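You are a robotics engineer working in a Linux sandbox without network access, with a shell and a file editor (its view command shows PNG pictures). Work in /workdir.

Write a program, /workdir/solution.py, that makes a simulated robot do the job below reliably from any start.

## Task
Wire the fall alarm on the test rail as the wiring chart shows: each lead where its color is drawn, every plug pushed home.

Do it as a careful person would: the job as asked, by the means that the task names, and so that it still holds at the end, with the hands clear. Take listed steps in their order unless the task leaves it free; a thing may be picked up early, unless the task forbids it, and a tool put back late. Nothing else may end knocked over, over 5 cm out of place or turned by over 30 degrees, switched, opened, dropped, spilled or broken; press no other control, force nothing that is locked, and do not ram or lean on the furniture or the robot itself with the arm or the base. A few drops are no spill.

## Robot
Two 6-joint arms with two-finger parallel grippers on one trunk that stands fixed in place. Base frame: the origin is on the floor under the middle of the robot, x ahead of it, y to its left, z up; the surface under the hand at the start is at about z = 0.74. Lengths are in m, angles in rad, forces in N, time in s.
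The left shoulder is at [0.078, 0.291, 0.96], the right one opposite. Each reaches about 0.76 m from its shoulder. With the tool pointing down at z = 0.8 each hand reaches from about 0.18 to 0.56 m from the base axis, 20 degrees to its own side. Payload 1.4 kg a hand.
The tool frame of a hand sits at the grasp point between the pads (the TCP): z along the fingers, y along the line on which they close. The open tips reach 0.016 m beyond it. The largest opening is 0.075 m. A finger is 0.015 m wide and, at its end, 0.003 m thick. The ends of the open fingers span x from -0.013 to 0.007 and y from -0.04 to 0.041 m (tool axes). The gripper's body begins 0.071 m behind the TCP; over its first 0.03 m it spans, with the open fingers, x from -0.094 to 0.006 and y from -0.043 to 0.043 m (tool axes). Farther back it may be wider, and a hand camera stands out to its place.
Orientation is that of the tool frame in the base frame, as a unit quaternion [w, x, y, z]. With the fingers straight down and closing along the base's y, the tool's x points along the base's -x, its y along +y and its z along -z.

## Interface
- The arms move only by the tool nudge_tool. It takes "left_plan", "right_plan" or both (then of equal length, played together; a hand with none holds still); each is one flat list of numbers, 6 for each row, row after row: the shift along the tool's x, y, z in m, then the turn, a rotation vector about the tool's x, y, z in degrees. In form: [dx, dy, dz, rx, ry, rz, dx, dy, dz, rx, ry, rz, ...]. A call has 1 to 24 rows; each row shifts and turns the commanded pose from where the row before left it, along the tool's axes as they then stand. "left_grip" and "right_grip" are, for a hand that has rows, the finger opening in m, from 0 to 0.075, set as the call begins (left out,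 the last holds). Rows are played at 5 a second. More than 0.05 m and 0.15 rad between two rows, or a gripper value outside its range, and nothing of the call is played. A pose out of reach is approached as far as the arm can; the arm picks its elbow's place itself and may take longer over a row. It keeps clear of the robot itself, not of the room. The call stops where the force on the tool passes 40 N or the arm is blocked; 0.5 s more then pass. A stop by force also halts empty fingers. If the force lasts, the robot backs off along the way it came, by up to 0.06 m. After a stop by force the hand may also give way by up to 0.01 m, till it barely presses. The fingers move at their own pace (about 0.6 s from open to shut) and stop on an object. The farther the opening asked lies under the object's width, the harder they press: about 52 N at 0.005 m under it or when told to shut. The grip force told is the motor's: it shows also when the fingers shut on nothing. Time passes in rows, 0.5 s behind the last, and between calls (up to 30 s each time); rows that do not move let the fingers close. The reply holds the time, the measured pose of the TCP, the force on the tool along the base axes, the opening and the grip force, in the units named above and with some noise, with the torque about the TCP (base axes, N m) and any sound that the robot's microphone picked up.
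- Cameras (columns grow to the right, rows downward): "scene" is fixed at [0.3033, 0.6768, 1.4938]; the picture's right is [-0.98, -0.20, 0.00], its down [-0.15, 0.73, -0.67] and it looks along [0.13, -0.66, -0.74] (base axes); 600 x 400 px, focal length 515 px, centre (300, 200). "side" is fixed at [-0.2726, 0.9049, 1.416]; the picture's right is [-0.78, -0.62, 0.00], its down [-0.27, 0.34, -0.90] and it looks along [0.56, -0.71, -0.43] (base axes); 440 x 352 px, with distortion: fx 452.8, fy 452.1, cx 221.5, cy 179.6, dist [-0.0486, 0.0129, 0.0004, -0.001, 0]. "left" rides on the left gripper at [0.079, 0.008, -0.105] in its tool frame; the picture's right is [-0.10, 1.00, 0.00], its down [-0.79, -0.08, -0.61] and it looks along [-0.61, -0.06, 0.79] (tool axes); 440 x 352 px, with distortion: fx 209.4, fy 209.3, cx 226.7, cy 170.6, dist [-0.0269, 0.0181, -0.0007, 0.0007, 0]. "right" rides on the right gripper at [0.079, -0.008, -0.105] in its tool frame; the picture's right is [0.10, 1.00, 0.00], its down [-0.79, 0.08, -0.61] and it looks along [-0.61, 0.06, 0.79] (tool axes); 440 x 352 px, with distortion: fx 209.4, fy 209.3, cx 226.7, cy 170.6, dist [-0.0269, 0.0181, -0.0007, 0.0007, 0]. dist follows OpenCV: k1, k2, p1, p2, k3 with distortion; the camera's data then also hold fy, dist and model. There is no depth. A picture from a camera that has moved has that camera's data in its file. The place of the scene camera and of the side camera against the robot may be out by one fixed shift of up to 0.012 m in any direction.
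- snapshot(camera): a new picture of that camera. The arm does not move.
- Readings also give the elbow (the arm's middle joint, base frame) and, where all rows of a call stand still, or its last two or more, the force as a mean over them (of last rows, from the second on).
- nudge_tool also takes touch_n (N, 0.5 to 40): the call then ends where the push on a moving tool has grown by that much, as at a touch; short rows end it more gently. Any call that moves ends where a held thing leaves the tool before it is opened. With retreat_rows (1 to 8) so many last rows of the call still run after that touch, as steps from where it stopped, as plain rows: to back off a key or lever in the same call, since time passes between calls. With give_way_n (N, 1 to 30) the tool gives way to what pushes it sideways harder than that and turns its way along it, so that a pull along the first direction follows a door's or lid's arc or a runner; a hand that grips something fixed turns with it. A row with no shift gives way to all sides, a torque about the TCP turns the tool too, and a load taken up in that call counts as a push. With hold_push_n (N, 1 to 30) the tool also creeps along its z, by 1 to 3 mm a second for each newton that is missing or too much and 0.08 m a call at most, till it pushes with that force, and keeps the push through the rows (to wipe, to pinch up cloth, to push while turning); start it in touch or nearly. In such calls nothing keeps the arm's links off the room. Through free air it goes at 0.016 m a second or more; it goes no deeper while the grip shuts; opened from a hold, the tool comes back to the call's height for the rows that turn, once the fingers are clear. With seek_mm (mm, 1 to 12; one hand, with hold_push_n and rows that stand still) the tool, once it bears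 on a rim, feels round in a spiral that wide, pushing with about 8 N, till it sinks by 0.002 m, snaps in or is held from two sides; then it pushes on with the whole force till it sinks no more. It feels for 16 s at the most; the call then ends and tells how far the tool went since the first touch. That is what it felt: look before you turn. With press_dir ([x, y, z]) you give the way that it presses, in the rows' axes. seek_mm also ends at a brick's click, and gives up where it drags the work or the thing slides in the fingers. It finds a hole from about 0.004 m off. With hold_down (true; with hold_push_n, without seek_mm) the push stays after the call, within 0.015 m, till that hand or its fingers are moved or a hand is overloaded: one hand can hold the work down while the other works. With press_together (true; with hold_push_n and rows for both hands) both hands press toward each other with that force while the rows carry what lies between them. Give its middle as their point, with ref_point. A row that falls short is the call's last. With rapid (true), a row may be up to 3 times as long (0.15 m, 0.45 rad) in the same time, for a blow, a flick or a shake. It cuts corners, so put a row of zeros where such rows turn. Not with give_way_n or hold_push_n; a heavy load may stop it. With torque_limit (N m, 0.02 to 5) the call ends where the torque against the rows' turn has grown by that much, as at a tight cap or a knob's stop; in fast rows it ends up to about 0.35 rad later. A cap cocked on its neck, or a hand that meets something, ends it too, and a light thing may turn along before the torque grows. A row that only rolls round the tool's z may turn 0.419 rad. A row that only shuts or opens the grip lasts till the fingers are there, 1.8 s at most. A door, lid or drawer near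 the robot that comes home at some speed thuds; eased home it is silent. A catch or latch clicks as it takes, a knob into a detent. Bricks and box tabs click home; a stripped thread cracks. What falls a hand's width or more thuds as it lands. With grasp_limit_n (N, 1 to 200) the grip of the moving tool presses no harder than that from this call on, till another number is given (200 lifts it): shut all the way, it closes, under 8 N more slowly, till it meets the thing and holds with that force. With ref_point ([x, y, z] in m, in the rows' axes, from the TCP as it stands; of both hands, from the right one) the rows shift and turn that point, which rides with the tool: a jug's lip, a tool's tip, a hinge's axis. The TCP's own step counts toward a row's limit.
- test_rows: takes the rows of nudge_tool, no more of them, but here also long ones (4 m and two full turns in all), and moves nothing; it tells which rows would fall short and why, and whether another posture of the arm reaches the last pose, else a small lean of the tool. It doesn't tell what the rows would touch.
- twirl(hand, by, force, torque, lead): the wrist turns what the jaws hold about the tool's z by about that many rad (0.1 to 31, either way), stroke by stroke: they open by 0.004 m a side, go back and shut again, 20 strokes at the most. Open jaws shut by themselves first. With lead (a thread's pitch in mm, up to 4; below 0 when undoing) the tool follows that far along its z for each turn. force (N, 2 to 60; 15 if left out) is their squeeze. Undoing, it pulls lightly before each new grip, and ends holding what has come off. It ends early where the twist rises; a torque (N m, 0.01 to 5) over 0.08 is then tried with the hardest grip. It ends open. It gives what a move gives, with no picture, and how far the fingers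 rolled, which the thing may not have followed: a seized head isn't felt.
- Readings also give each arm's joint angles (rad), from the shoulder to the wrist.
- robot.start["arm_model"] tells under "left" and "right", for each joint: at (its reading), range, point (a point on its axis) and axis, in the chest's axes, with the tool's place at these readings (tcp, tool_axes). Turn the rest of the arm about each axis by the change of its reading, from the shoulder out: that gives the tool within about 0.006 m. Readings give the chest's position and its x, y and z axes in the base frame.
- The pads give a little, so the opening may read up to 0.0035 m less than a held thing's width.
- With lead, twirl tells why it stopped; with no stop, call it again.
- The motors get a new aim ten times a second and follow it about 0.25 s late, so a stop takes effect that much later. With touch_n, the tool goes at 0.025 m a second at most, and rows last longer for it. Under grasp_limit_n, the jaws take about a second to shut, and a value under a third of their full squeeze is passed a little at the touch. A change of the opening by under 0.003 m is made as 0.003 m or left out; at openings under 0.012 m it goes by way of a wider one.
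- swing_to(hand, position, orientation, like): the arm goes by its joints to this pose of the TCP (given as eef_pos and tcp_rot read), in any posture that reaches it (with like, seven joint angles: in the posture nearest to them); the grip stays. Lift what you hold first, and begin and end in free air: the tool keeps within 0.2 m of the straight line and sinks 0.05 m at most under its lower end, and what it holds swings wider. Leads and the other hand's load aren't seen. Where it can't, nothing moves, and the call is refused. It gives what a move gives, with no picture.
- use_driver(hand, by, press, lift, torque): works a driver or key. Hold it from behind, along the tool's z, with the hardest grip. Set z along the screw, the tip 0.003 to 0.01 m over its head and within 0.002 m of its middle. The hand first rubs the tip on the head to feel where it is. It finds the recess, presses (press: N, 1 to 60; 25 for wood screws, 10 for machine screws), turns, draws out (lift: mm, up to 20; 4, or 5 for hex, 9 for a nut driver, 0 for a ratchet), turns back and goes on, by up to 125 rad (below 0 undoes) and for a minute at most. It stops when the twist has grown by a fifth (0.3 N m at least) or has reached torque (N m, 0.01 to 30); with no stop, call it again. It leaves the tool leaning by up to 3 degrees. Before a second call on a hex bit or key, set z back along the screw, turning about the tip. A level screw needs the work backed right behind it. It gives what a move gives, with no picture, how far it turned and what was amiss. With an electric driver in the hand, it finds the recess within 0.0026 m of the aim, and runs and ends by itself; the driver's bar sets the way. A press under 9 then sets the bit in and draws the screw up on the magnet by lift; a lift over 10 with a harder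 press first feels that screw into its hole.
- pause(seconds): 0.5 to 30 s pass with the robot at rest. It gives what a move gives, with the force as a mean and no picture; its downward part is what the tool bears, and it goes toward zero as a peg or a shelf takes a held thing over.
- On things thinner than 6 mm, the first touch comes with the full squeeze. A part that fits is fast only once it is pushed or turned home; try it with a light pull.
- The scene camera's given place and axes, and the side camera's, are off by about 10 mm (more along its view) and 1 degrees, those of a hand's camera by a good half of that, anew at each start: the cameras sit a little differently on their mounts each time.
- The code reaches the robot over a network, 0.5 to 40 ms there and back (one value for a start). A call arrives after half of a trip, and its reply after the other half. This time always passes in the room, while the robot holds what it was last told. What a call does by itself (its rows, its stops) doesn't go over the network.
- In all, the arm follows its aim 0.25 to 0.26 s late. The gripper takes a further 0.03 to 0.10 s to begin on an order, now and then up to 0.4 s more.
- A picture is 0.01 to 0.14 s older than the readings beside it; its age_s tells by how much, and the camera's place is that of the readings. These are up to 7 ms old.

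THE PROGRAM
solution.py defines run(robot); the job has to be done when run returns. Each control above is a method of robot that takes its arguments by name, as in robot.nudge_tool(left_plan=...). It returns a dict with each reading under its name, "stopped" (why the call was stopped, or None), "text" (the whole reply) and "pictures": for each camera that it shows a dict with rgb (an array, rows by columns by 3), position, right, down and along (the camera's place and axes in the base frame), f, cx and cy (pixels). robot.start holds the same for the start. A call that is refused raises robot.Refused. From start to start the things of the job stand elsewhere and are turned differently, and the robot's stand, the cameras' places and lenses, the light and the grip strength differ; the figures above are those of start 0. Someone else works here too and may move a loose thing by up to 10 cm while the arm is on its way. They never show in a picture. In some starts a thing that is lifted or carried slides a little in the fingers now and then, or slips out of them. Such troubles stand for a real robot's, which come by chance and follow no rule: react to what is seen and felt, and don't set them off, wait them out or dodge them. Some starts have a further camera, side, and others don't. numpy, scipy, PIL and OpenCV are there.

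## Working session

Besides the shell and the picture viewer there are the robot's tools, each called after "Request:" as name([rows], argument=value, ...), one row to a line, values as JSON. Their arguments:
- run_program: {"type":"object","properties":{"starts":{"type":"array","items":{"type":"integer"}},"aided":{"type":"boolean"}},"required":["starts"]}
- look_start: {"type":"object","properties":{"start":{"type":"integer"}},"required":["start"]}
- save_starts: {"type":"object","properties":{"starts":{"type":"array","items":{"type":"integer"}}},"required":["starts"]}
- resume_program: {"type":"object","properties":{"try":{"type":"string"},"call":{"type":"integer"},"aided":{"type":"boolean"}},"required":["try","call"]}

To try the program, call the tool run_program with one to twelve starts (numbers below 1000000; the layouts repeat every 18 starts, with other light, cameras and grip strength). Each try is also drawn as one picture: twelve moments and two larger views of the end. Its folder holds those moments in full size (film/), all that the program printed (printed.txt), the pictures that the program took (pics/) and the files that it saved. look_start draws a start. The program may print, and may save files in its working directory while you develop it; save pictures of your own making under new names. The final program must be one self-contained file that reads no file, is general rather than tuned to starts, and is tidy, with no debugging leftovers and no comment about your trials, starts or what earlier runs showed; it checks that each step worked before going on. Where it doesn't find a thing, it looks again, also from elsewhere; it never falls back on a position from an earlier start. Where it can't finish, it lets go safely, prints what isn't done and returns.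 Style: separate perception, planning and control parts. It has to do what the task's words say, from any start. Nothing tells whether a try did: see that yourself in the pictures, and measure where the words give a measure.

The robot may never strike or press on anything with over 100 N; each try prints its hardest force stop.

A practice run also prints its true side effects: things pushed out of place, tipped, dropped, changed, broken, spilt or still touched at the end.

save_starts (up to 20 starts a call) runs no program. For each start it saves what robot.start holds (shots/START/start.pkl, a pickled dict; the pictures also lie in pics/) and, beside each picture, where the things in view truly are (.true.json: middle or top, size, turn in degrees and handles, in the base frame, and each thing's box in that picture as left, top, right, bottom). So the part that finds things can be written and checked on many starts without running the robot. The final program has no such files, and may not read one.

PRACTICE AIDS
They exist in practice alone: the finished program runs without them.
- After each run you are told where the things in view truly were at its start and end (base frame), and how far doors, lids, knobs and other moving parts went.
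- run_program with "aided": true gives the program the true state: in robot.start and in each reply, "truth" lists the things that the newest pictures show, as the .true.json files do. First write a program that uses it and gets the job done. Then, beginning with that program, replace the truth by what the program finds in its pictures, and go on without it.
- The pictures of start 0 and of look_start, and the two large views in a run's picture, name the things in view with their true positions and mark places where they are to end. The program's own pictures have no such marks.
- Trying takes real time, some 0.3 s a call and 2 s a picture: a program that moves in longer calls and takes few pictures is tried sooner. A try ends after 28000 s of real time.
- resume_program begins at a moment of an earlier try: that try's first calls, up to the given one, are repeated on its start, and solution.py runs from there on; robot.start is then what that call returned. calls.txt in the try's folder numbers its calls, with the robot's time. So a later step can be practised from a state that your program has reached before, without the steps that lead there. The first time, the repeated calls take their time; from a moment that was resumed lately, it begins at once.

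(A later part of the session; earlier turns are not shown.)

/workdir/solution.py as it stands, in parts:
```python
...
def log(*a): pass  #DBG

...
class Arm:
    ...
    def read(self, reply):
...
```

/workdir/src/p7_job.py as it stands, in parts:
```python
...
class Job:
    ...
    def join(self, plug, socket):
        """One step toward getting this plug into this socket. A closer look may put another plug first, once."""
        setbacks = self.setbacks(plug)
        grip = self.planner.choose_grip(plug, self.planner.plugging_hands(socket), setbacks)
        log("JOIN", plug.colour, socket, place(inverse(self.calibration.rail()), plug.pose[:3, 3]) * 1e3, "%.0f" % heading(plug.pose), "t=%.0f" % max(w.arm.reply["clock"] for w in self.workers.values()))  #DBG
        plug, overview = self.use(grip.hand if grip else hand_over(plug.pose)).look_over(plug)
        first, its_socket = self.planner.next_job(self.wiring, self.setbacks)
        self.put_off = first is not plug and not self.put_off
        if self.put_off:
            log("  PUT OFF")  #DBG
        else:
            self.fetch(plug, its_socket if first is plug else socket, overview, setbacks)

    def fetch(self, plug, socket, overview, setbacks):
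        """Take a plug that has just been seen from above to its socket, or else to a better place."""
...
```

```bash
cd /workdir && cat src/p5_planning.py
```

```text
# ======================================================================================
# Planning
# ======================================================================================

PICK_OPENING = 0.027
LOOSE_OPENING = 0.018   # the fingers slide on a plug, but do not let it swing round
WORK_TILT = 40          # the fingers point forward by this much, so that the palm passes over the units
GRIP_BACK = 0.002       # the fingertips close this far behind the body's middle, to stay clear of the units
FLATTEST_TILT = 44      # any more, and the camera would touch the table
HOVER = 0.045           # height above a grasp from which the hand looks and comes down
CARRY_Z = 0.818         # a plug carried this high passes over the seated ones
RUN_IN = 0.018          # the straight way to a socket is short, so that the plug sweeps no lead along
LEAD_REACH = 0.28       # how far from its mate a plug may be put down
TUG_LENGTH = 0.08
LEANS = (0, 6, -6, 12, -12, 17, -17, 22, -22, 28, -28)


def hand_pose(position, yaw=0.0, tilt=0.0, lean=0.0):
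    """Tool pose with the fingers down, tilted toward the heading and leaning about it (degrees)."""
    return shift(*position) @ spin(z=yaw) @ spin(x=lean) @ spin(y=-tilt) @ spin(y=180)


def hand_points(opening):
    """Points on the outside of the fingers, the palm and the camera (tool frame)."""
    zs = np.linspace(-0.07, FINGER[0, 0], 18)
    near, far, thick = (np.interp(zs, FINGER[::-1, 0], xs[::-1]) for xs in (FINGER[:, 1], FINGER_BACK, FINGER[:, 3]))
    fingers = [np.c_[near + share * (far - near), side * (opening / 2 + thick), zs]
               for side in (1, -1) for share in np.linspace(0, 1, 5)]
    palm = [[x, side * y, z] for x, y in PALM for side in (1, -1) for z in (-0.071, -0.09, -0.12, -0.16)]
    camera = [corners([0.059, -y, -0.128], [0.099, y, -0.088]) for y in (0.011, 0.031)]
    return np.vstack(fingers + palm + camera)


def plug_points(colour):
    half = np.array([BODY_LENGTH, BODY_WIDTH, BODY_WIDTH]) / 2
    return np.vstack([corners(-half, half), [half[0] + PIN_LENGTH[colour], 0, 0]])


def hand_over(frame):
    """The hand on whose side a place lies."""
    return HANDS[int(frame[1, 3] < 0)]


def is_flipped(held):
    """Whether the fingers point at the tail of the plug in them, and not at its pin."""
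    return held[0, 0] > 0


def levelled(held):
    """A plug's pose in the fingers once it is set on the table, which rights one that has tipped too far."""
    tilt = np.degrees(np.arctan(-held[2, 0] / held[0, 0]))
    return shift(*held[:3, 3]) @ spin(y=min(FLATTEST_TILT - tilt, 0)) @ pose(held[:3, :3])


def box_distance(points, low, high):
    """Least distance of points from a box; below zero where some are inside."""
    beyond = np.maximum(np.subtract(low, points), np.subtract(points, high))
    return (np.linalg.norm(np.maximum(beyond, 0), axis=-1) + np.minimum(beyond.max(-1), 0)).min()


@dataclass(frozen=True)
class Grip:
    """A way to take a lying plug by its sides."""
    hand: str
    tilt: float = WORK_TILT
    lean: float = 0.0
    flip: float = 0.0       # 180 where the fingers point at the plug's tail
    along: float = 0.0      # how far from the body's middle toward the pin the fingertips close

    @property
    def fit_for_work(self):
        return self.tilt == WORK_TILT and not self.flip and not self.along

    def tool(self, plug, opening, height=0.0):
        """Tool pose with the fingertips round the plug and just clear of the table, or that much farther back."""
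        frame = upright(plug) @ shift(self.along, 0, 0) @ spin(z=self.flip)
        tilt = min(self.tilt, FLATTEST_TILT - np.degrees(np.arcsin(frame[2, 0])))
        frame = frame @ spin(x=self.lean)
        tool = hand_pose([-GRIP_BACK * self.fit_for_work, 0, 0], tilt=tilt) @ shift(*-FINGER_TIP)
        half = np.array([FINGER[0, 1], opening / 2 + FINGER[0, 3], 0])
        lowest = place(frame @ tool, FINGER_TIP + corners(-half, half))[:, 2].min()
        floor = TABLE_Z + np.clip(frame[2, 3] - LYING_Z, -0.002, np.inf if self.fit_for_work else 0.001)
        floor += 0.0025 * max(1 - abs(self.lean) / 20, 0.2)
        return frame @ shift(0, 0, height + (floor - lowest) / frame[2, 2]) @ tool

    def sweep(self, plug):
        """Points that the hand passes through as it comes down on the plug."""
        return np.vstack([place(self.tool(plug, PICK_OPENING, height), hand_points(PICK_OPENING))
                          for height in np.linspace(0, HOVER, 4)])

    def window(self, plug):
        """Points between the fingers, above the plug; a lead that runs there would be caught in the hand."""
        points = itertools.product((0, -0.012), (-0.005, 0.005), np.arange(-0.05, 0.01, 0.005))
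        return place(self.tool(plug, PICK_OPENING), list(points))


class Planner:
    """Chooses plugs, grips, resting places and routes."""

    UNIT_DEPTH = 0.07
    DOME = ([0.005, -0.305, 0], [0.055, -0.255, 0.09])
    STAND = ([-0.3, -0.45, 0.0], [0.17, 0.45, 0.92])

    def __init__(self, calibration, bench):
        self.calibration, self.bench = calibration, bench
        self.dice = np.random.default_rng(0)

    def clearance(self, points):
        """Least distance of points from the units, the seated plugs and the robot's stand."""
        boxes = [([0, middle - width / 2, -0.05], [self.UNIT_DEPTH, middle + width / 2, top])
                 for middle, width, top in UNITS] + [self.DOME]
        boxes += [([-BODY_LENGTH - TAIL_LENGTH, SOCKET_Y[index] - 0.008, -0.008], [0, SOCKET_Y[index] + 0.008, 0.008])
                  for index in self.bench.seated]
        low, high = np.array(boxes).transpose(1, 0, 2)[:, :, None]
        return min(box_distance(place(inverse(self.calibration.rail()), points), low, high),
                   box_distance(points, *self.STAND))

    def lead_clearance(self, points):
        """Least distance of points from the stiff stretch of lead behind each seated plug."""
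        local = place(inverse(self.calibration.rail()), points)
        return min((box_distance(local, [-0.068, y - 0.006, -0.015], [-0.04, y + 0.006, 0.003])
                    for y in SOCKET_Y[list(self.bench.seated)]), default=np.inf)

    def reach(self, hand, tool, margin=0.06):
        """Joint angles for a tool pose well inside the arm's range, or None."""
        joints, reached = self.calibration.joints_for(hand, tool, self.calibration.chains[hand].zero, margin)
        return joints if reached and joints[2] > 0.55 + 5 * margin else None

    # ---- which plug, which hand ----

    def next_job(self, wiring, setbacks):
        """The plug and socket to join next.

        A lead that is begun is finished; leads on top or near the rail come before others. No plug should hang in
        the way of those still to be taken.
        """
        to_rail = inverse(self.calibration.rail())
        sockets = [socket for socket in range(len(wiring)) if socket not in self.bench.seated]
        hands = {socket: self.plugging_hands(socket) for socket in sockets}
        spaces = {plug: place(to_rail, self.space_needed(plug)) for plug in self.bench.lying}
        buried = {colour: 0.9 * self.bench.lies_under(colour) for colour in PIN_LENGTH}
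        log("   under", [colour for colour in buried if buried[colour]])  #DBG

        def cost(job):
            plug, socket = job
            total = 2 * doubt(plug) + 0.6 * len(setbacks(plug))
            if self.direct_grip(plug.pose, hands[socket]):
                bar = [-0.075, SOCKET_Y[socket] - 0.008, -0.04], [0, SOCKET_Y[socket] + 0.008, 0.008]
                total += sum(np.clip(2 - box_distance(space, *bar) / 0.008, 0, 2)
                             for other, space in spaces.items() if other.colour != plug.colour)
            else:
                total += 0.7
            if self.bench.loose(plug.colour) == 2:
                other, = (other for other in sockets if other != socket and wiring[other] == plug.colour)
                total += buried[plug.colour] + self.cost_of_beginning(plug, socket, hands[other])
            return total

        return min(((plug, socket) for plug in self.bench.lying for socket in sockets if wiring[socket] == plug.colour),
                   key=cost, default=None)

    def cost_of_beginning(self, plug, socket, later_hands):
        """How ill it suits to begin a lead with this plug and socket; its mate is then left to the later hands.

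        The plug nearer to the rail goes first, unless its mate lies close to the stand. It goes to the socket on the
        side where the lead lies, so that the mate is left in the open, unless no hand could then take the mate.
        """
        pair = sorted((other for other in self.bench.lying if other.colour == plug.colour), key=lambda p: p.pose[0, 3])
        first = pair[0] if pair[0].pose[0, 3] < self.STAND[1][0] + 0.09 else pair[-1]
        mate = min((other for other in pair if other is not plug), key=doubt, default=plug)
        awkward = all(self.reach(hand, Grip(hand).tool(mate.pose, PICK_OPENING)) is None for hand in later_hands)
        return (0.3 - 8 * place(inverse(self.calibration.rail()), pair[-1].pose[:3, 3])[0] + 0.4 * (plug is not first)
                + 2 * distance(plug.pose @ shift(-0.1, 0, 0), self.bench.socket(socket)) + 0.6 * awkward)

    def off_middle(self, frame):
        """How far a place lies from the line midway between the rail and the stand."""
        return abs(frame[0, 3] - (self.calibration.rail()[0, 3] + self.STAND[1][0]) / 2)

    def space_needed(self, plug):
        """Points of a lying plug and of the hand that will take it."""
        grip = self.direct_grip(plug.pose, HANDS) or Grip(HANDS[0], tilt=20)
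        return np.vstack([place(plug.pose, plug_points(plug.colour)), grip.sweep(plug.pose)])

    def plugging_hands(self, socket):
        """The hands that can push a plug into this socket, the nearer one first."""
        hands = HANDS if self.bench.socket(socket)[1, 3] > 0 else HANDS[::-1]
        tool = self.bench.home(socket) @ hand_pose([-0.009, 0, 0.011], tilt=WORK_TILT)
        return [hands[0]] + [hand for hand in hands[1:] if self.reach(hand, tool) is not None]

    def can_push(self, hand, held, socket):
        """Whether a hand holds a plug well, and such that it has the room and the reach to push it home."""
        tool = self.bench.home(socket) @ inverse(held.pose)
        along, _, up = place(inverse(held.pose), FINGER_TIP)
        points = place(tool, hand_points(BODY_WIDTH))
        return (held.misfit < 0.65 and not is_flipped(held.pose) and held.pose[2, 0] > np.sin(np.radians(27))
                and along > -0.011 and up < 0.006 and self.reach(hand, tool, 0.025) is not None
                and self.clearance(points) > 0.001 and points[:, 2].min() > TABLE_Z + 0.005)

    def grip_room(self, grip, plug, margin=0.06):
        """How much room the hand has as it takes the plug this way; far below zero where it is out of reach."""
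        points, window = grip.sweep(plug), grip.window(plug)
        room = self.clearance(np.vstack([points, window]))
        tools = (grip.tool(plug, PICK_OPENING, height) for height in (0, HOVER))
        if (room > -0.01 and self.lead_clearance(window) > 0
                and all(self.reach(grip.hand, tool, margin) is not None for tool in tools)):
            return min(room, max(self.lead_clearance(points), 0) + 0.0025)
        return -1.0

    def direct_grip(self, plug, hands, leans=LEANS[:9]):
        """The least leaning grip in which one of these hands can take a plug and push it in at once, or None."""
        grips = (Grip(hand, lean=lean) for lean in leans for hand in hands)
        return next((grip for grip in grips if self.grip_room(grip, plug) > 0.003), None)

    def choose_grip(self, plug, hands, setbacks):
        """The best grip on a plug, if possible a direct one. After setbacks, other grips get their turn."""
        places = {0.0: 0, -0.012: 5, BODY_LENGTH / 2 + PIN_LENGTH[plug.colour] / 2 + 0.003: 5}

        def trouble(grip):
            detour = 7 + grip.flip / 60 + (grip.tilt / 20 if grip.along else abs(grip.tilt - 20) / 80)
            if grip.hand in hands and not grip.flip and grip.along <= 0:
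                detour = 0 if grip.fit_for_work else detour - 4
            return (grip.lean / 8) ** 2 / 2 + places[grip.along] + detour

        grips = [Grip(*choice) for choice in itertools.product(
            dict.fromkeys([*hands, *HANDS]), (WORK_TILT, 20, 0), LEANS, (0, 180), places)]
        costs = {grip: trouble(grip) + 3 * max(len(setbacks) - 2, 0) * self.dice.random() for grip in grips}
        best, least = None, np.inf
        for grip in sorted(grips, key=costs.get):
            if costs[grip] >= least:
                break
            room = self.grip_room(grip, plug.pose)
            total = costs[grip] + (max(0.005 - room, 0) / 0.0015) ** 2
            if room > 0 and total < least:
                best, least = grip, total
        return best

    def leaning_grips(self, grip, plug):
        """Like grips for a plug that stands on an edge, with the hand leaning to either side."""
        roll = (np.degrees(np.arctan2(plug[2, 1], plug[2, 2])) + 45) % 90 - 45
        first = np.copysign(19, -roll if grip.flip else roll)
        grips = [replace(grip, lean=lean) for lean in (first, -first) if abs(lean - grip.lean) > 8]
        return [other for other in grips if self.grip_room(other, plug, margin=0) > 0.001]

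    def lookout_over(self, hand, frame):
        """A tool pose from which the camera looks steeply down on a place."""
        for tilt in (3, 15, 30, 45):
            tool = hand_pose(frame[:3, 3], yaw=0, tilt=tilt) @ shift(0, 0, -0.14)
            tool[0, 3] = max(tool[0, 3], self.STAND[1][0] + 0.07)
            tool[2, 3] = max(tool[2, 3], TABLE_Z + 0.145)
            if self.reach(hand, tool) is not None:
                break
        return tool

    def way_out(self, hand, held, tool):
        """Where to take the tool so that leads slide off the plug in it: back, with the pin pointing down."""
        start = tool @ held.pose
        ways = itertools.product((0.07, 0.045, 0.02), (40, 20, 0))
        for back, dip in sorted(ways, key=lambda way: -way[0] - way[1] / 900):
            rise = 0.005 + (BODY_LENGTH / 2 + PIN_LENGTH[held.colour]) * np.sin(np.radians(dip))
            tools = [shift(0, 0, share * rise) @ start @ shift(-share * back, 0, 0) @ spin(y=share * dip)
                     @ inverse(held.pose) for share in (1 / 3, 2 / 3, 1)]
            points = np.vstack([place(tool, hand_points(BODY_WIDTH)) for tool in tools])
            if (self.clearance(points) > 0.004 and points[:, 2].min() > TABLE_Z
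                    and all(self.reach(hand, tool, 0) is not None for tool in tools)):
                log("   way out", back, dip)  #DBG
                return tools[-1]
        return tool

    # ---- shifting a plug on the table ----

    def unrest(self, colour, rest, origin, tried):
        """How bad a place is for a plug that comes from the origin: crowded, on leads, far from its mate, or tried."""
        mates = [self.bench.home(index) for index, own in self.bench.seated.items() if own == colour]
        others = [other for other in self.bench.lying if distance(other.pose, origin) > 0.015]
        mates = mates or [other.pose for other in others if other.colour == colour]
        spine = patch(-0.035, 0.045, 0)[::10]
        gaps = [np.linalg.norm(place(rest, spine)[:, None] - place(other.pose, spine), axis=2).min()
                for other in others if distance(other.pose, rest) < 0.13]
        return (sum(3 * max(1 - gap / 0.045, 0) for gap in gaps)
                + sum(40 * max(distance(rest, mate) - LEAD_REACH, 0) for mate in mates)
                + sum(0.8 * max(1 - distance(rest, frame) / 0.05, 0) for frame in tried)
                + 6 * self.bench.clutter(place(rest, patch(-0.03, 0.045, 0.016)), but=colour))

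    def resting_places(self, hand, held, origin, tried):
        """The places where a hand can set its plug down, the best first: near to its origin, and in the open."""
        def cost(rest):
            return (10 * distance(rest, origin) + abs(wrap(heading(rest) - heading(origin))) / 90
                    + abs(heading(rest)) / 200 + self.unrest(held.colour, rest, origin, tried))

        rail = self.calibration.rail()
        ys = place(inverse(rail), origin[:3, 3])[1] + np.arange(-0.2, 0.201, 0.025)
        rests = [shift(*place(rail, [x, y, 0])[:2], LYING_Z) @ spin(z=angle) for y in ys
                 for x in (-0.05, -0.07, -0.09, -0.115, -0.14, -0.17, -0.2) for angle in range(-180, 180, 15)]
        for rest in sorted(rests, key=cost)[:800]:
            tool = rest @ inverse(levelled(held.pose))
            if (self.clearance(place(tool, hand_points(PICK_OPENING))) > 0.008
                    and all(self.reach(hand, shift(0, 0, height) @ tool) is not None for height in (0, HOVER))):
                yield rest

    def place_to_regrip(self, hand, held, origin, tried):
        """Where a hand can set its plug down and tilt over into the work grip, or None."""
        return next((rest for rest in self.resting_places(hand, held, origin, tried)
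                     if all(self.grip_room(Grip(hand), rest @ spin(z=swing)) > 0.006 for swing in (-6, 6))), None)

    def place_to_leave(self, hand, held, origin, takers, tried):
        """Where a hand can leave its plug, so that a taker gets a direct grip on it once the lead has sprung back."""
        def sprung(rest, swing):
            return rest @ step(0.35 * difference(rest, laid_flat(origin))) @ spin(z=swing)

        second_best = None
        for rest in self.resting_places(hand, held, origin, tried):
            if all(self.direct_grip(frame, takers, LEANS[:3]) for frame in (sprung(rest, -12), sprung(rest, 12), rest)):
                return rest
            if second_best is None and distance(rest, origin) > 0.04:
                second_best = rest
        return laid_flat(origin) if second_best is None else second_best

    def hiding_place(self, colour):
        """Where a plug that cannot be made out most likely lies: where its lead looks thick, or nears an edge."""
        lead = self.bench.leads[colour] > 0.5
        thickness = cv2.distanceTransform(lead.astype(np.uint8), cv2.DIST_L2, 5)[lead] * TABLE_CELL
        known = [plug.pose for plug in self.bench.lying if plug.colour == colour]
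        known += [self.bench.home(index) for index, own in self.bench.seated.items() if own == colour]
        places = [(100 * min(thick, 0.008) + 3 * self.off_middle(shift(*cell)) + 0.3 * self.dice.random(), shift(*cell))
                  for cell, thick in zip(TABLE_GRID[lead], thickness)
                  if all(distance(shift(*cell), frame) > 0.06 for frame in known)]
        return max(places, key=lambda entry: entry[0], default=(0, None))[1]

    def plan_tug(self, colour, plug, trail, tried):
        """How to draw a plug into the open by its lead: a grip, the stretch to take, and where to bring that.

        The lead is taken on the trail behind the plug, where it lies alone. None where it cannot be reached.
        """
        def awkwardness(stretch):
            return (40 * min(distance(stretch, frame) for frame in trail) + 5 * distance(stretch, plug)
                    + 10 * self.bench.clutter(place(stretch, patch(-0.012, 0.012, 0.02))) + 0.2 * self.dice.random())

        def badness(way):
            along = way[:3, 3] @ (stretch - plug)[:3, 3] / (TUG_LENGTH * distance(stretch, plug))
            return 10 * self.off_middle(way @ plug) - along + self.unrest(colour, way @ plug, plug, tried) / 2

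        ways = [shift(TUG_LENGTH * np.cos(angle), TUG_LENGTH * np.sin(angle), 0) for angle in np.arange(18) * np.pi / 9]
        hands = HANDS if plug[1, 3] > 0 else HANDS[::-1]
        stretches = [stretch for stretch in self.bench.stretches(colour) if 0.04 < distance(stretch, plug) < 0.2]
        for stretch in sorted(stretches, key=awkwardness):
            grips = [Grip(hand, tilt, flip=flip) for tilt in (0, 20) for hand in hands for flip in (0, 180)]
            grips = [grip for grip in grips if self.grip_room(grip, stretch) > 0.003]
            for way, grip in itertools.product(sorted(ways, key=badness)[:4], grips):
                half = shift(*way[:3, 3] / 2)
                if all(self.grip_room(grip, part @ stretch) > 0.003 for part in (half, way)):
                    return grip, stretch, way @ stretch
        return None

    # ---- routes ----

    def straight(self, hand, start, end):
        """Joint path on which the TCP runs straight between two postures."""
        first, last = (self.calibration.tool(hand, joints) for joints in (start, end))
        count = int(np.ceil(max(distance(first, last) / 0.04, np.abs(end - start).max() / 0.2, 1)))
        path = []
        for share in np.arange(1, count) / count:
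            joints = start + (end - start) * share
            tool = self.calibration.tool(hand, joints)
            tool[:3, 3] = first[:3, 3] + (last[:3, 3] - first[:3, 3]) * share
            on_line, reached = self.calibration.joints_for(hand, tool, joints)
            path.append(on_line if reached else joints)
        return path + [end]

    def route(self, hand, start, goal, points):
        """Joint path to a tool pose that keeps these points of the hand clear of the rail and the table."""
        def solve(tool):
            return self.calibration.joints_for(hand, tool, self.calibration.chains[hand].zero)[0]

        def room(postures):
            swept = np.vstack([place(self.calibration.tool(hand, joints), points) for joints in postures])
            return min(self.clearance(swept), swept[:, 2].min() - TABLE_Z - 0.035)

        ends, end = [self.calibration.tool(hand, start), goal], solve(goal)
        wanted = min(0.018, room([start, end]) - 0.002)
        best = None
        for back, rise in ((0, None), (0, 0.0), (0.03, 0.0), (0, 0.04), (0.05, 0.04), (0.02, 0.09), (0.02, 0.15)):
            top = max(tool[2, 3] for tool in ends) + (rise or 0)
            vias = [] if rise is None else [solve(shift(-back, 0, top - tool[2, 3]) @ tool) for tool in ends]
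            stops = [start, *vias, end]
            path = [joints for pair in zip(stops, stops[1:]) for joints in self.straight(hand, *pair)]
            found = room([between for a, b in zip([start] + path, path) for between in ((a + b) / 2, b)])
            if best is None or found > best[0]:
                best = found, path
            if found >= wanted:
                break
        return best[1]
```

```bash
cd /workdir && cat src/p3_chart.py; sed -n 300,325p src/p7_job.py
```

```text
# ---- the chart -----------------------------------------------------------------------

def read_chart(view, rail):
    """The colours that the chart draws at the ten sockets, from left to right, or None.

    Below the drawn units a level line crosses one stroke for each socket, at known spacings.
    """
    cell, colours = 0.001, list(PIN_LENGTH)
    grid = front_grid(np.arange(0.5, -0.5, -cell), np.arange(0.25, -0.05, -2 * cell)) + rail[:3, 3] + [0.24, 0, 0]
    image, seen = view.sample(view.rgb, grid)
    seen &= view.sample(view.gripper_mask(3).astype(np.uint8), grid)[0] == 0
    image = cv2.GaussianBlur(image, (0, 0), sigmaX=1.0, sigmaY=1.5)
    paper = cv2.morphologyEx(image, cv2.MORPH_CLOSE, np.ones((1, 17), np.uint8))
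    ink = cv2.blur(1 - image / np.maximum(paper, 1), (5, 1))
    strength = np.linalg.norm(ink, axis=2)
    inks = np.array([1 - np.minimum(np.divide(HUES.get(colour, (0, 0, 0)), 225), 1) for colour in colours])
    label = (ink @ (inks / np.linalg.norm(inks, axis=1, keepdims=True)).T).argmax(2)
    stroke = seen & (strength > 0.15) & (strength >= cv2.dilate(strength, np.ones((1, 15), np.uint8)))
    label = cv2.dilate(np.where(stroke, label + 1, 0).astype(np.uint8), np.ones((1, 9), np.uint8))
    weights = np.r_[0, 11 ** np.arange(len(colours))].astype(np.int32)
    tally, votes = weights[label], Counter()
    for span, swivel in itertools.product(range(280, 460, 3), np.arange(-4, 5)):
        columns = np.round(CHART_SPACING * (1 + 0.03 * swivel * (1 - CHART_SPACING)) * span).astype(int)
        rows = np.round(8 - 3.5 * swivel * (CHART_SPACING - 0.5)).astype(int)
        total = sum(tally[row:row - 17, column:column - span - 1] for row, column in zip(rows, columns))
        for top, first in np.argwhere(total == 2 * weights.sum()):
            votes[tuple(colours[index - 1] for index in label[top + rows, first + columns])] += 1
    if not votes:
        return None
    order, count = votes.most_common(1)[0]
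    return order if count >= 20 and count > 0.8 * sum(votes.values()) else None


# ---- what is known of the bench ------------------------------------------------------

FARTHEST_VIEW = 0.9
PLAIN_GAP = 0.004       # the least gap behind a plug that shows from where the hand lets go of it
LEAST_GAP = 0.0009      # the least gap that shows from above


class Bench:
    """Which plugs and leads lie where on the table, and which plugs sit in their sockets."""

    def __init__(self, calibration):
        self.calibration = calibration
        self.lying = []
        self.seated = {}        # socket: colour
        self.snapped = set()    # the sockets whose plugs have been heard to snap home
        self.proud = {}         # socket: how far its plug stands out, where it is not known to be home
        self.leads = {colour: np.zeros(TABLE_GRID.shape[:2], np.float32) for colour in PIN_LENGTH}

    def socket(self, index):
        """Pose of a socket's mouth."""
        return self.calibration.rail() @ shift(0, SOCKET_Y[index], 0)

    def home(self, index):
        """Pose of a plug that is pushed home."""
        return self.socket(index) @ shift(-BODY_LENGTH / 2, 0, 0)

    def blockers(self):
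        return [(plug_parts(), self.home(index)) for index in self.seated]

    def loose(self, colour):
        """How many plugs of this colour are not in a socket."""
        return 2 - list(self.seated.values()).count(colour)

    def hidden(self, view):
        mask = view.gripper_mask(2)
        for parts, frame in self.blockers():
            if place(inverse(view.pose), frame[:3, 3])[2] > 0.03:
                mask |= view.shadow(parts, frame, 3)
        return mask

    def note(self, view):
        """Take in the plugs and leads that a view shows on the table, and forget those that are gone."""
        view.hidden = self.hidden(view)
        covered, seen = view.sample(view.hidden.astype(np.uint8), TABLE_GRID)
        sight = view.pose[:3, 3] - TABLE_GRID
        seen &= (covered == 0) & (sight[..., 2] > 0.6 * np.linalg.norm(sight, axis=-1))
        seen &= place(inverse(self.calibration.rail()), TABLE_GRID)[..., 0] < 0
        for colour, lead in self.leads.items():
            lead[seen] = view.sample(view.cover(colour), TABLE_GRID)[0][seen]
        for colour in filter(self.loose, PIN_LENGTH):
            known = [plug for plug in self.lying if plug.colour == colour and not is_gone(view, plug)]
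            found = [plug for plug in find_lying_plugs(view, colour, self.calibration.rail())
                     if plug.range < FARTHEST_VIEW and not any(is_better_known(other, plug) for other in known)]
            kept = []
            for plug in sorted(found, key=doubt) + known:
                if all(distance(plug.pose, other.pose) > 0.015 for other in kept):
                    kept.append(plug)
            self.lying = [plug for plug in self.lying if plug.colour != colour] + kept[:self.loose(colour) + 1]

    def note_socket(self, view, socket, colour, tolerance):
        """Take in whether a view shows a plug in this socket, and whether it stands out by more than the tolerance."""
        gap = measure_seated(view, colour, self.home(socket), 0.3 if socket in self.seated else 0.7)
        log("   socket", socket, gap)  #DBG
        if gap is None:
            return
        heard = socket in self.snapped and gap < PLAIN_GAP
        self.vacate(socket)
        if gap < np.inf:
            self.seat(socket, colour, heard, None if heard and gap < tolerance else gap)

    def seat(self, socket, colour, snapped, gap):
        """Note a plug in a socket, with the gap behind it where it is not home."""
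        self.seated[socket] = colour
        if snapped:
            self.snapped.add(socket)
        if gap is not None:
            self.proud[socket] = gap

    def vacate(self, socket):
        self.seated.pop(socket, None)
        self.proud.pop(socket, None)
        self.snapped.discard(socket)

    def cover(self, colour, points):
        """The share of these points on the table that a lead covers."""
        cells = np.round((points[:, :2] - TABLE_GRID[0, 0, :2]) / TABLE_CELL).astype(int)
        rows, columns = np.clip(cells, 0, np.array(TABLE_GRID.shape[:2]) - 1).T
        return self.leads[colour][rows, columns].mean()

    def clutter(self, points, but=None):
        """The share of these points on the table that any leads cover, leaving out one colour."""
        return sum(self.cover(colour, points) for colour in self.leads if colour != but)

    def is_crossed(self, plug):
        """Whether a lead runs across the front part of a plug, so that lifting the plug might hook it."""
        front = BODY_LENGTH / 2 + PIN_LENGTH[plug.colour]
        return (self.clutter(place(plug.pose, patch(0, front, 0.008)), but=plug.colour) > 0.04
                or self.clutter(place(plug.pose, patch(0.024, front + 0.004, 0.008))) > 0.12)

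    def lies_under(self, colour):
        """Whether a lead that is not yet wired crosses over this one, and would be dragged along with it."""
        own = self.leads[colour] > 0.5
        others = sum(without_specks(self.leads[other] > 0.6) for other in self.leads if self.loose(other))
        cells = np.argwhere((others > 0) & ~own)
        angles = np.radians(np.arange(0, 180, 10))
        steps = np.c_[np.cos(angles), np.sin(angles)][:, None] * np.array([-7, -6, -4, 4, 6, 7])[:, None]
        rows, columns = np.clip(np.round(cells[:, None, None] + steps).astype(int), 0, np.array(own.shape) - 1).T
        return own[rows, columns].all(0).any(0).sum() > 1

    def stretches(self, colour):
        """Poses on the straight, bare stretches of a lead, with x along it."""
        cells, found = TABLE_GRID[self.leads[colour] > 0.5], []
        for cell in cells[::5]:
            near = cells[np.linalg.norm(cells - cell, axis=1) < 0.015]
            if len(near) > 12:
                spreads, axes = np.linalg.eigh(np.cov(near[:, :2].T))
                if spreads[0] < 0.0025 ** 2 and spreads[1] > 0.0065 ** 2:
                    found.append(shift(*near.mean(0)) @ spin(z=np.degrees(np.arctan2(axes[1, 1], axes[0, 1]))))
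        return found

    def trail(self, plug):
        """Poses along the lead behind a plug, as far as it can be followed."""
        def fit_of(way):
            return self.cover(plug.colour, place(way, patch(0.002, 0.016, 0))) - abs(wrap(heading(way) - course)) / 300

        trail = [laid_flat(plug.pose) @ spin(z=180) @ shift(BODY_LENGTH / 2 + TAIL_LENGTH, 0, 0)]
        for _ in range(15):
            course = heading(trail[-1])
            way = max((trail[-1] @ spin(z=angle) for angle in range(-40, 41, 5)), key=fit_of)
            if fit_of(way) < 0.25:
                break
            trail.append(way @ shift(0.008, 0, 0))
        return trail

    def nearest(self, plug, reach):
        """The known plug that this one has most likely become, or None."""
        gaps = {other: distance(other.pose, plug.pose) for other in self.lying if other.colour == plug.colour}
        return min((other for other in gaps if gaps[other] < reach), key=gaps.get, default=None)

    def forget(self, plug):
        self.lying = [other for other in self.lying
                      if other.colour != plug.colour or distance(other.pose, plug.pose) > 0.015]


def patch(back, front, half_width):
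    """Points that fill a level rectangle."""
    xs, ys = np.arange(back, front + 1e-6, 0.002), np.arange(-half_width, half_width + 1e-6, 0.004)
    return np.array(list(itertools.product(xs, ys, [0])))


def without_specks(mask):
    _, labels, facts, _ = cv2.connectedComponentsWithStats(mask.astype(np.uint8))
    return mask & (facts[labels, cv2.CC_STAT_AREA] > 60)


def laid_flat(plug):
    """The pose of a plug that is put straight down on the table."""
    return shift(*plug[:2, 3], LYING_Z) @ spin(z=heading(plug))


def doubt(plug):
    return plug.misfit + 0.3 * plug.range


def is_better_known(known, seen):
    """Whether a new sight of a plug is a poorer one that tells nothing new."""
    return doubt(known) + 0.06 < doubt(seen) and distance(known.pose, seen.pose) < 0.025 * seen.range


def is_gone(view, plug):
    """Whether the view shows the place of a plug, but not the plug."""
    if viewing_range(view, plug.pose) > FARTHEST_VIEW or not view.inside(view.project(plug.pose[:3, 3]), 10):
        return False
    outline, hidden = view.shadow(plug_parts()[:1], plug.pose), view.hidden
    return hidden[outline].mean() < 0.3 and view.cover(plug.colour)[outline & ~hidden].mean() < 0.3


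# ---- a plug in the fingers -----------------------------------------------------------

def between_pads(plug):
    """A plug's pose in the tool frame once the pads have squared it up."""
    along, across = plug[:3, 0] * [1, 0, 1], [0, np.sign(plug[1, 1]), 0]
    along /= np.linalg.norm(along)
    return pose(np.c_[along, across, np.cross(along, across)], plug[:3, 3] * [1, 0, 1])


def outline_support(view, colour, frame, shifts, hidden):
    """How much of a plug's outline the picture bears out, in pixels, for each of some shifts of the plug."""
    points, normals = outline_samples(view, frame)
    pixels = view.project(place(frame, points + shifts[:, None])) - GLARE * normals

    def beside(image, offset):
        across = (pixels + offset * normals).astype(np.float32)
        return cv2.remap(image, across[..., 0], across[..., 1], cv2.INTER_LINEAR)

    light, cover = view.whiteness(), view.cover(colour)
    edge = np.clip((beside(light, 0.8) - beside(light, -0.8)) / 0.2, 0, 1)
    filled = np.where(normals[:, 1] < 0.3, beside(cover, -1.5) - 0.5, 0) - beside(cover, 1.5)
    return ((edge + filled) * (1 - beside(hidden.astype(np.float32), 0.8))).sum(1)


def measure_held(view, held):
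    """The held plug in the tool frame. It has most likely stayed as it was, but may have slid or tipped."""
    frame, hidden = view.tool @ between_pads(held.pose), view.gripper_mask(0)
    along, up = np.meshgrid(np.arange(-6, 6.1, 2), np.arange(-9, 9.1, 0.4))
    shifts = np.c_[along.ravel(), 0 * up.ravel(), up.ravel()] / 1000
    slides = np.linalg.norm(shifts * [600, 0, 900], axis=1)
    found = []
    for pitch in np.arange(-24, 24.1, 1.0):
        support = outline_support(view, held.colour, frame @ spin(y=pitch), shifts, hidden)
        support -= np.minimum(slides ** 2, 6 + slides) + min(pitch ** 2, 10 + abs(pitch) / 3)
        found.append((support.max(), frame @ spin(y=pitch) @ shift(*shifts[support.argmax()])))
    for start in (max(found, key=lambda entry: entry[0])[1], frame):
        best = fit_edges(view, Plug(held.colour, start), [0.0015, 0.0005, 0.001, 0.02, 0.012, 0.01], (1.5, 1.2))
        if best.misfit < 0.45:
            break
    return Plug(held.colour, inverse(view.tool) @ best.pose, best.misfit)


def measure_slide(view, plug):
    """How far a plug between the loosened fingers has slid along the table; zero where the view does not tell."""
    shifts = np.array(list(itertools.product(np.arange(-18, 18.1), np.arange(-2, 2.1), (-0.5, 0.5)))) / 1000
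    support = outline_support(view, plug.colour, plug.pose, shifts, view.gripper_mask(0)) - 150 * np.abs(shifts[:, 0])
    log("   loose", shifts[support.argmax()] * 1e3, "%.0f" % support.max())  #DBG
    return shifts[support.argmax(), 0] if support.max() > 20 else 0.0


def shows_pin(view, held):
    """Whether the end of a held plug that faces the camera bears the bare pin, and not the tail."""
    frame = view.tool @ held.pose
    spot = view.shadow([pin_part(held.colour)], frame @ spin(z=180)) & view.shadow(plug_parts(), frame)
    spot = cv2.erode(spot.astype(np.uint8), disc(1)).astype(bool) & ~view.veiled(held.colour)
    log("   tail cover %.2f of %d" % (view.cover(held.colour)[spot].mean() if spot.any() else -1, spot.sum()))  #DBG
    return held.misfit < 0.5 and spot.sum() > 30 and view.cover(held.colour)[spot].mean() < 0.6


def measure_seated(view, colour, home, least_cover):
    """How far a plug stands out from its home; infinite where it is not there, None where the view does not tell."""
    body, hidden = view.shadow(plug_parts()[:1], home), view.gripper_mask(0)
    if not view.inside(view.project(home[:3, 3]), 20) or hidden[body].mean() > 0.4:
        return None
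    gaps = np.arange(-0.003, PIN_LENGTH[colour], 0.0005)
    shifts = np.array([[-gap, side, 0] for gap in gaps for side in (-0.001, 0, 0.001)])
    bodies = place(home, patch(-0.013, 0.013, 0.004) + shifts[:, None])
    covers = view.sample(np.where(hidden, np.float32(0.5), view.cover(colour)), bodies)[0].mean(1)
    best = np.where(covers >= 0.8 * covers.max(), outline_support(view, colour, home, shifts, hidden), -np.inf).argmax()
    body = view.shadow(plug_parts()[:1], home @ shift(*shifts[best]))
    log("   seated? gap %.1f fill %.2f range %.2f" % (-shifts[best, 0] * 1e3, view.cover(colour)[body & ~hidden].mean(), viewing_range(view, home)))  #DBG
    return -shifts[best, 0] if view.cover(colour)[body & ~hidden].mean() > least_cover else np.inf


def tip_of(plug):
    return plug.pose @ shift(BODY_LENGTH / 2 + PIN_LENGTH[plug.colour], 0, 0)


def tipped(plug, rise):
    """A plug's pose after it has turned about its rear end, so that its tip has risen by this much."""
    angle = np.degrees(rise / (BODY_LENGTH + PIN_LENGTH[plug.colour]))
    return plug.pose @ shift(-BODY_LENGTH / 2, 0, 0) @ spin(y=-angle) @ shift(BODY_LENGTH / 2, 0, 0)
        """Lead the pin along the socket's axis, measuring and correcting, until its tip has entered."""
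        def mouth(depth):
            return self.bench.socket(socket) @ shift(depth, *aim)

        def creep(depth, **options):
            self.arm.follow([self.arm.small_step(mouth(depth), tip_of(self.held), self.TOLERANCES)], **options)
            log("   at", depth, self.tip_from(mouth(0)) * S, self.arm.force)  #DBG

        for depth in (-0.014, -0.011, -0.008, -0.006, -0.005, -0.004):
            if depth in (-0.014, -0.008):
                self.check_held()
            error = self.tip_from(mouth(0))
            if depth > -0.010 and error[0] > -0.011 and np.hypot(*error[1:3]) < 0.0008:
                break
            creep(depth, pace=0.004, still=3)
        self.check_grip()
        creep(min(0.006, PIN_LENGTH[self.held.colour] / 3), pace=0.0012, still=1)

    def stroke(self, mouth, feed, force, down):
        """One stroke along a socket's axis; with a feed below zero it pulls. False if stopped."""
        depth, beside = self.tip_from(mouth)[:2]
        free = self.arm.stroke(self.tool_for(mouth @ shift(depth, beside, 0)), tip_of(self.held)[:3, 3],
                               mouth[:3, 0] * np.sign(feed), abs(feed), force, down)
        log("   push", force, down, self.tip_from(mouth) * S, "room %.1f" % (1e3 * self.planner.clearance(place(self.arm.tool(), hand_points(BODY_WIDTH)))))  #DBG
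        self.check_grip()
        return free
```

```bash
cd /workdir && python3 - <<'E'
p='src/p7_job.py'
s=open(p).read()
s=s.replace('''        if self.put_off:
            log("  PUT OFF")  #DBG
        else:
            self.fetch(''','''        log("  PUT OFF" if self.put_off else "  go")  #DBG
        if not self.put_off:
            self.fetch(''')
open(p,'w').write(s)
E
dev/build.sh final && python3 -m py_compile solution.py && awk 'length>120' solution.py | wc -l; dev/build.sh dev; cat dev/devmain.py dev/summ.sh; rm -rf /tmp/src_v7; cp -r src /tmp/src_v7
```

```text
0


# ---- dev only ----
import sys as _sys, traceback as _tb, pickle as _pk
_sys.path.insert(0,'/workdir/dev')
_run=run
def run(robot):
    from rec import Rec
    np.set_printoptions(suppress=True,linewidth=220,precision=1)
    f=open('log.txt','w'); robot=Rec(robot)
    def _log(*a): print('%d'%(len(robot.log)-1),*a,file=f,flush=True)
    globals()['log']=_log
    try: _run(robot)
    except Exception: _tb.print_exc()
    robot.save()
#!/bin/bash
# summ.sh RUN: the main events of a run's log
grep -E "JOIN|PRESS|FAILURE|left [0-9] [N]|STOP|lay down|REV|heard t|TUG|SEEK|crossed|caught|REGRIP|loose|tug w|lean" /workdir/runs/$1/log.txt | cut -c1-125
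```

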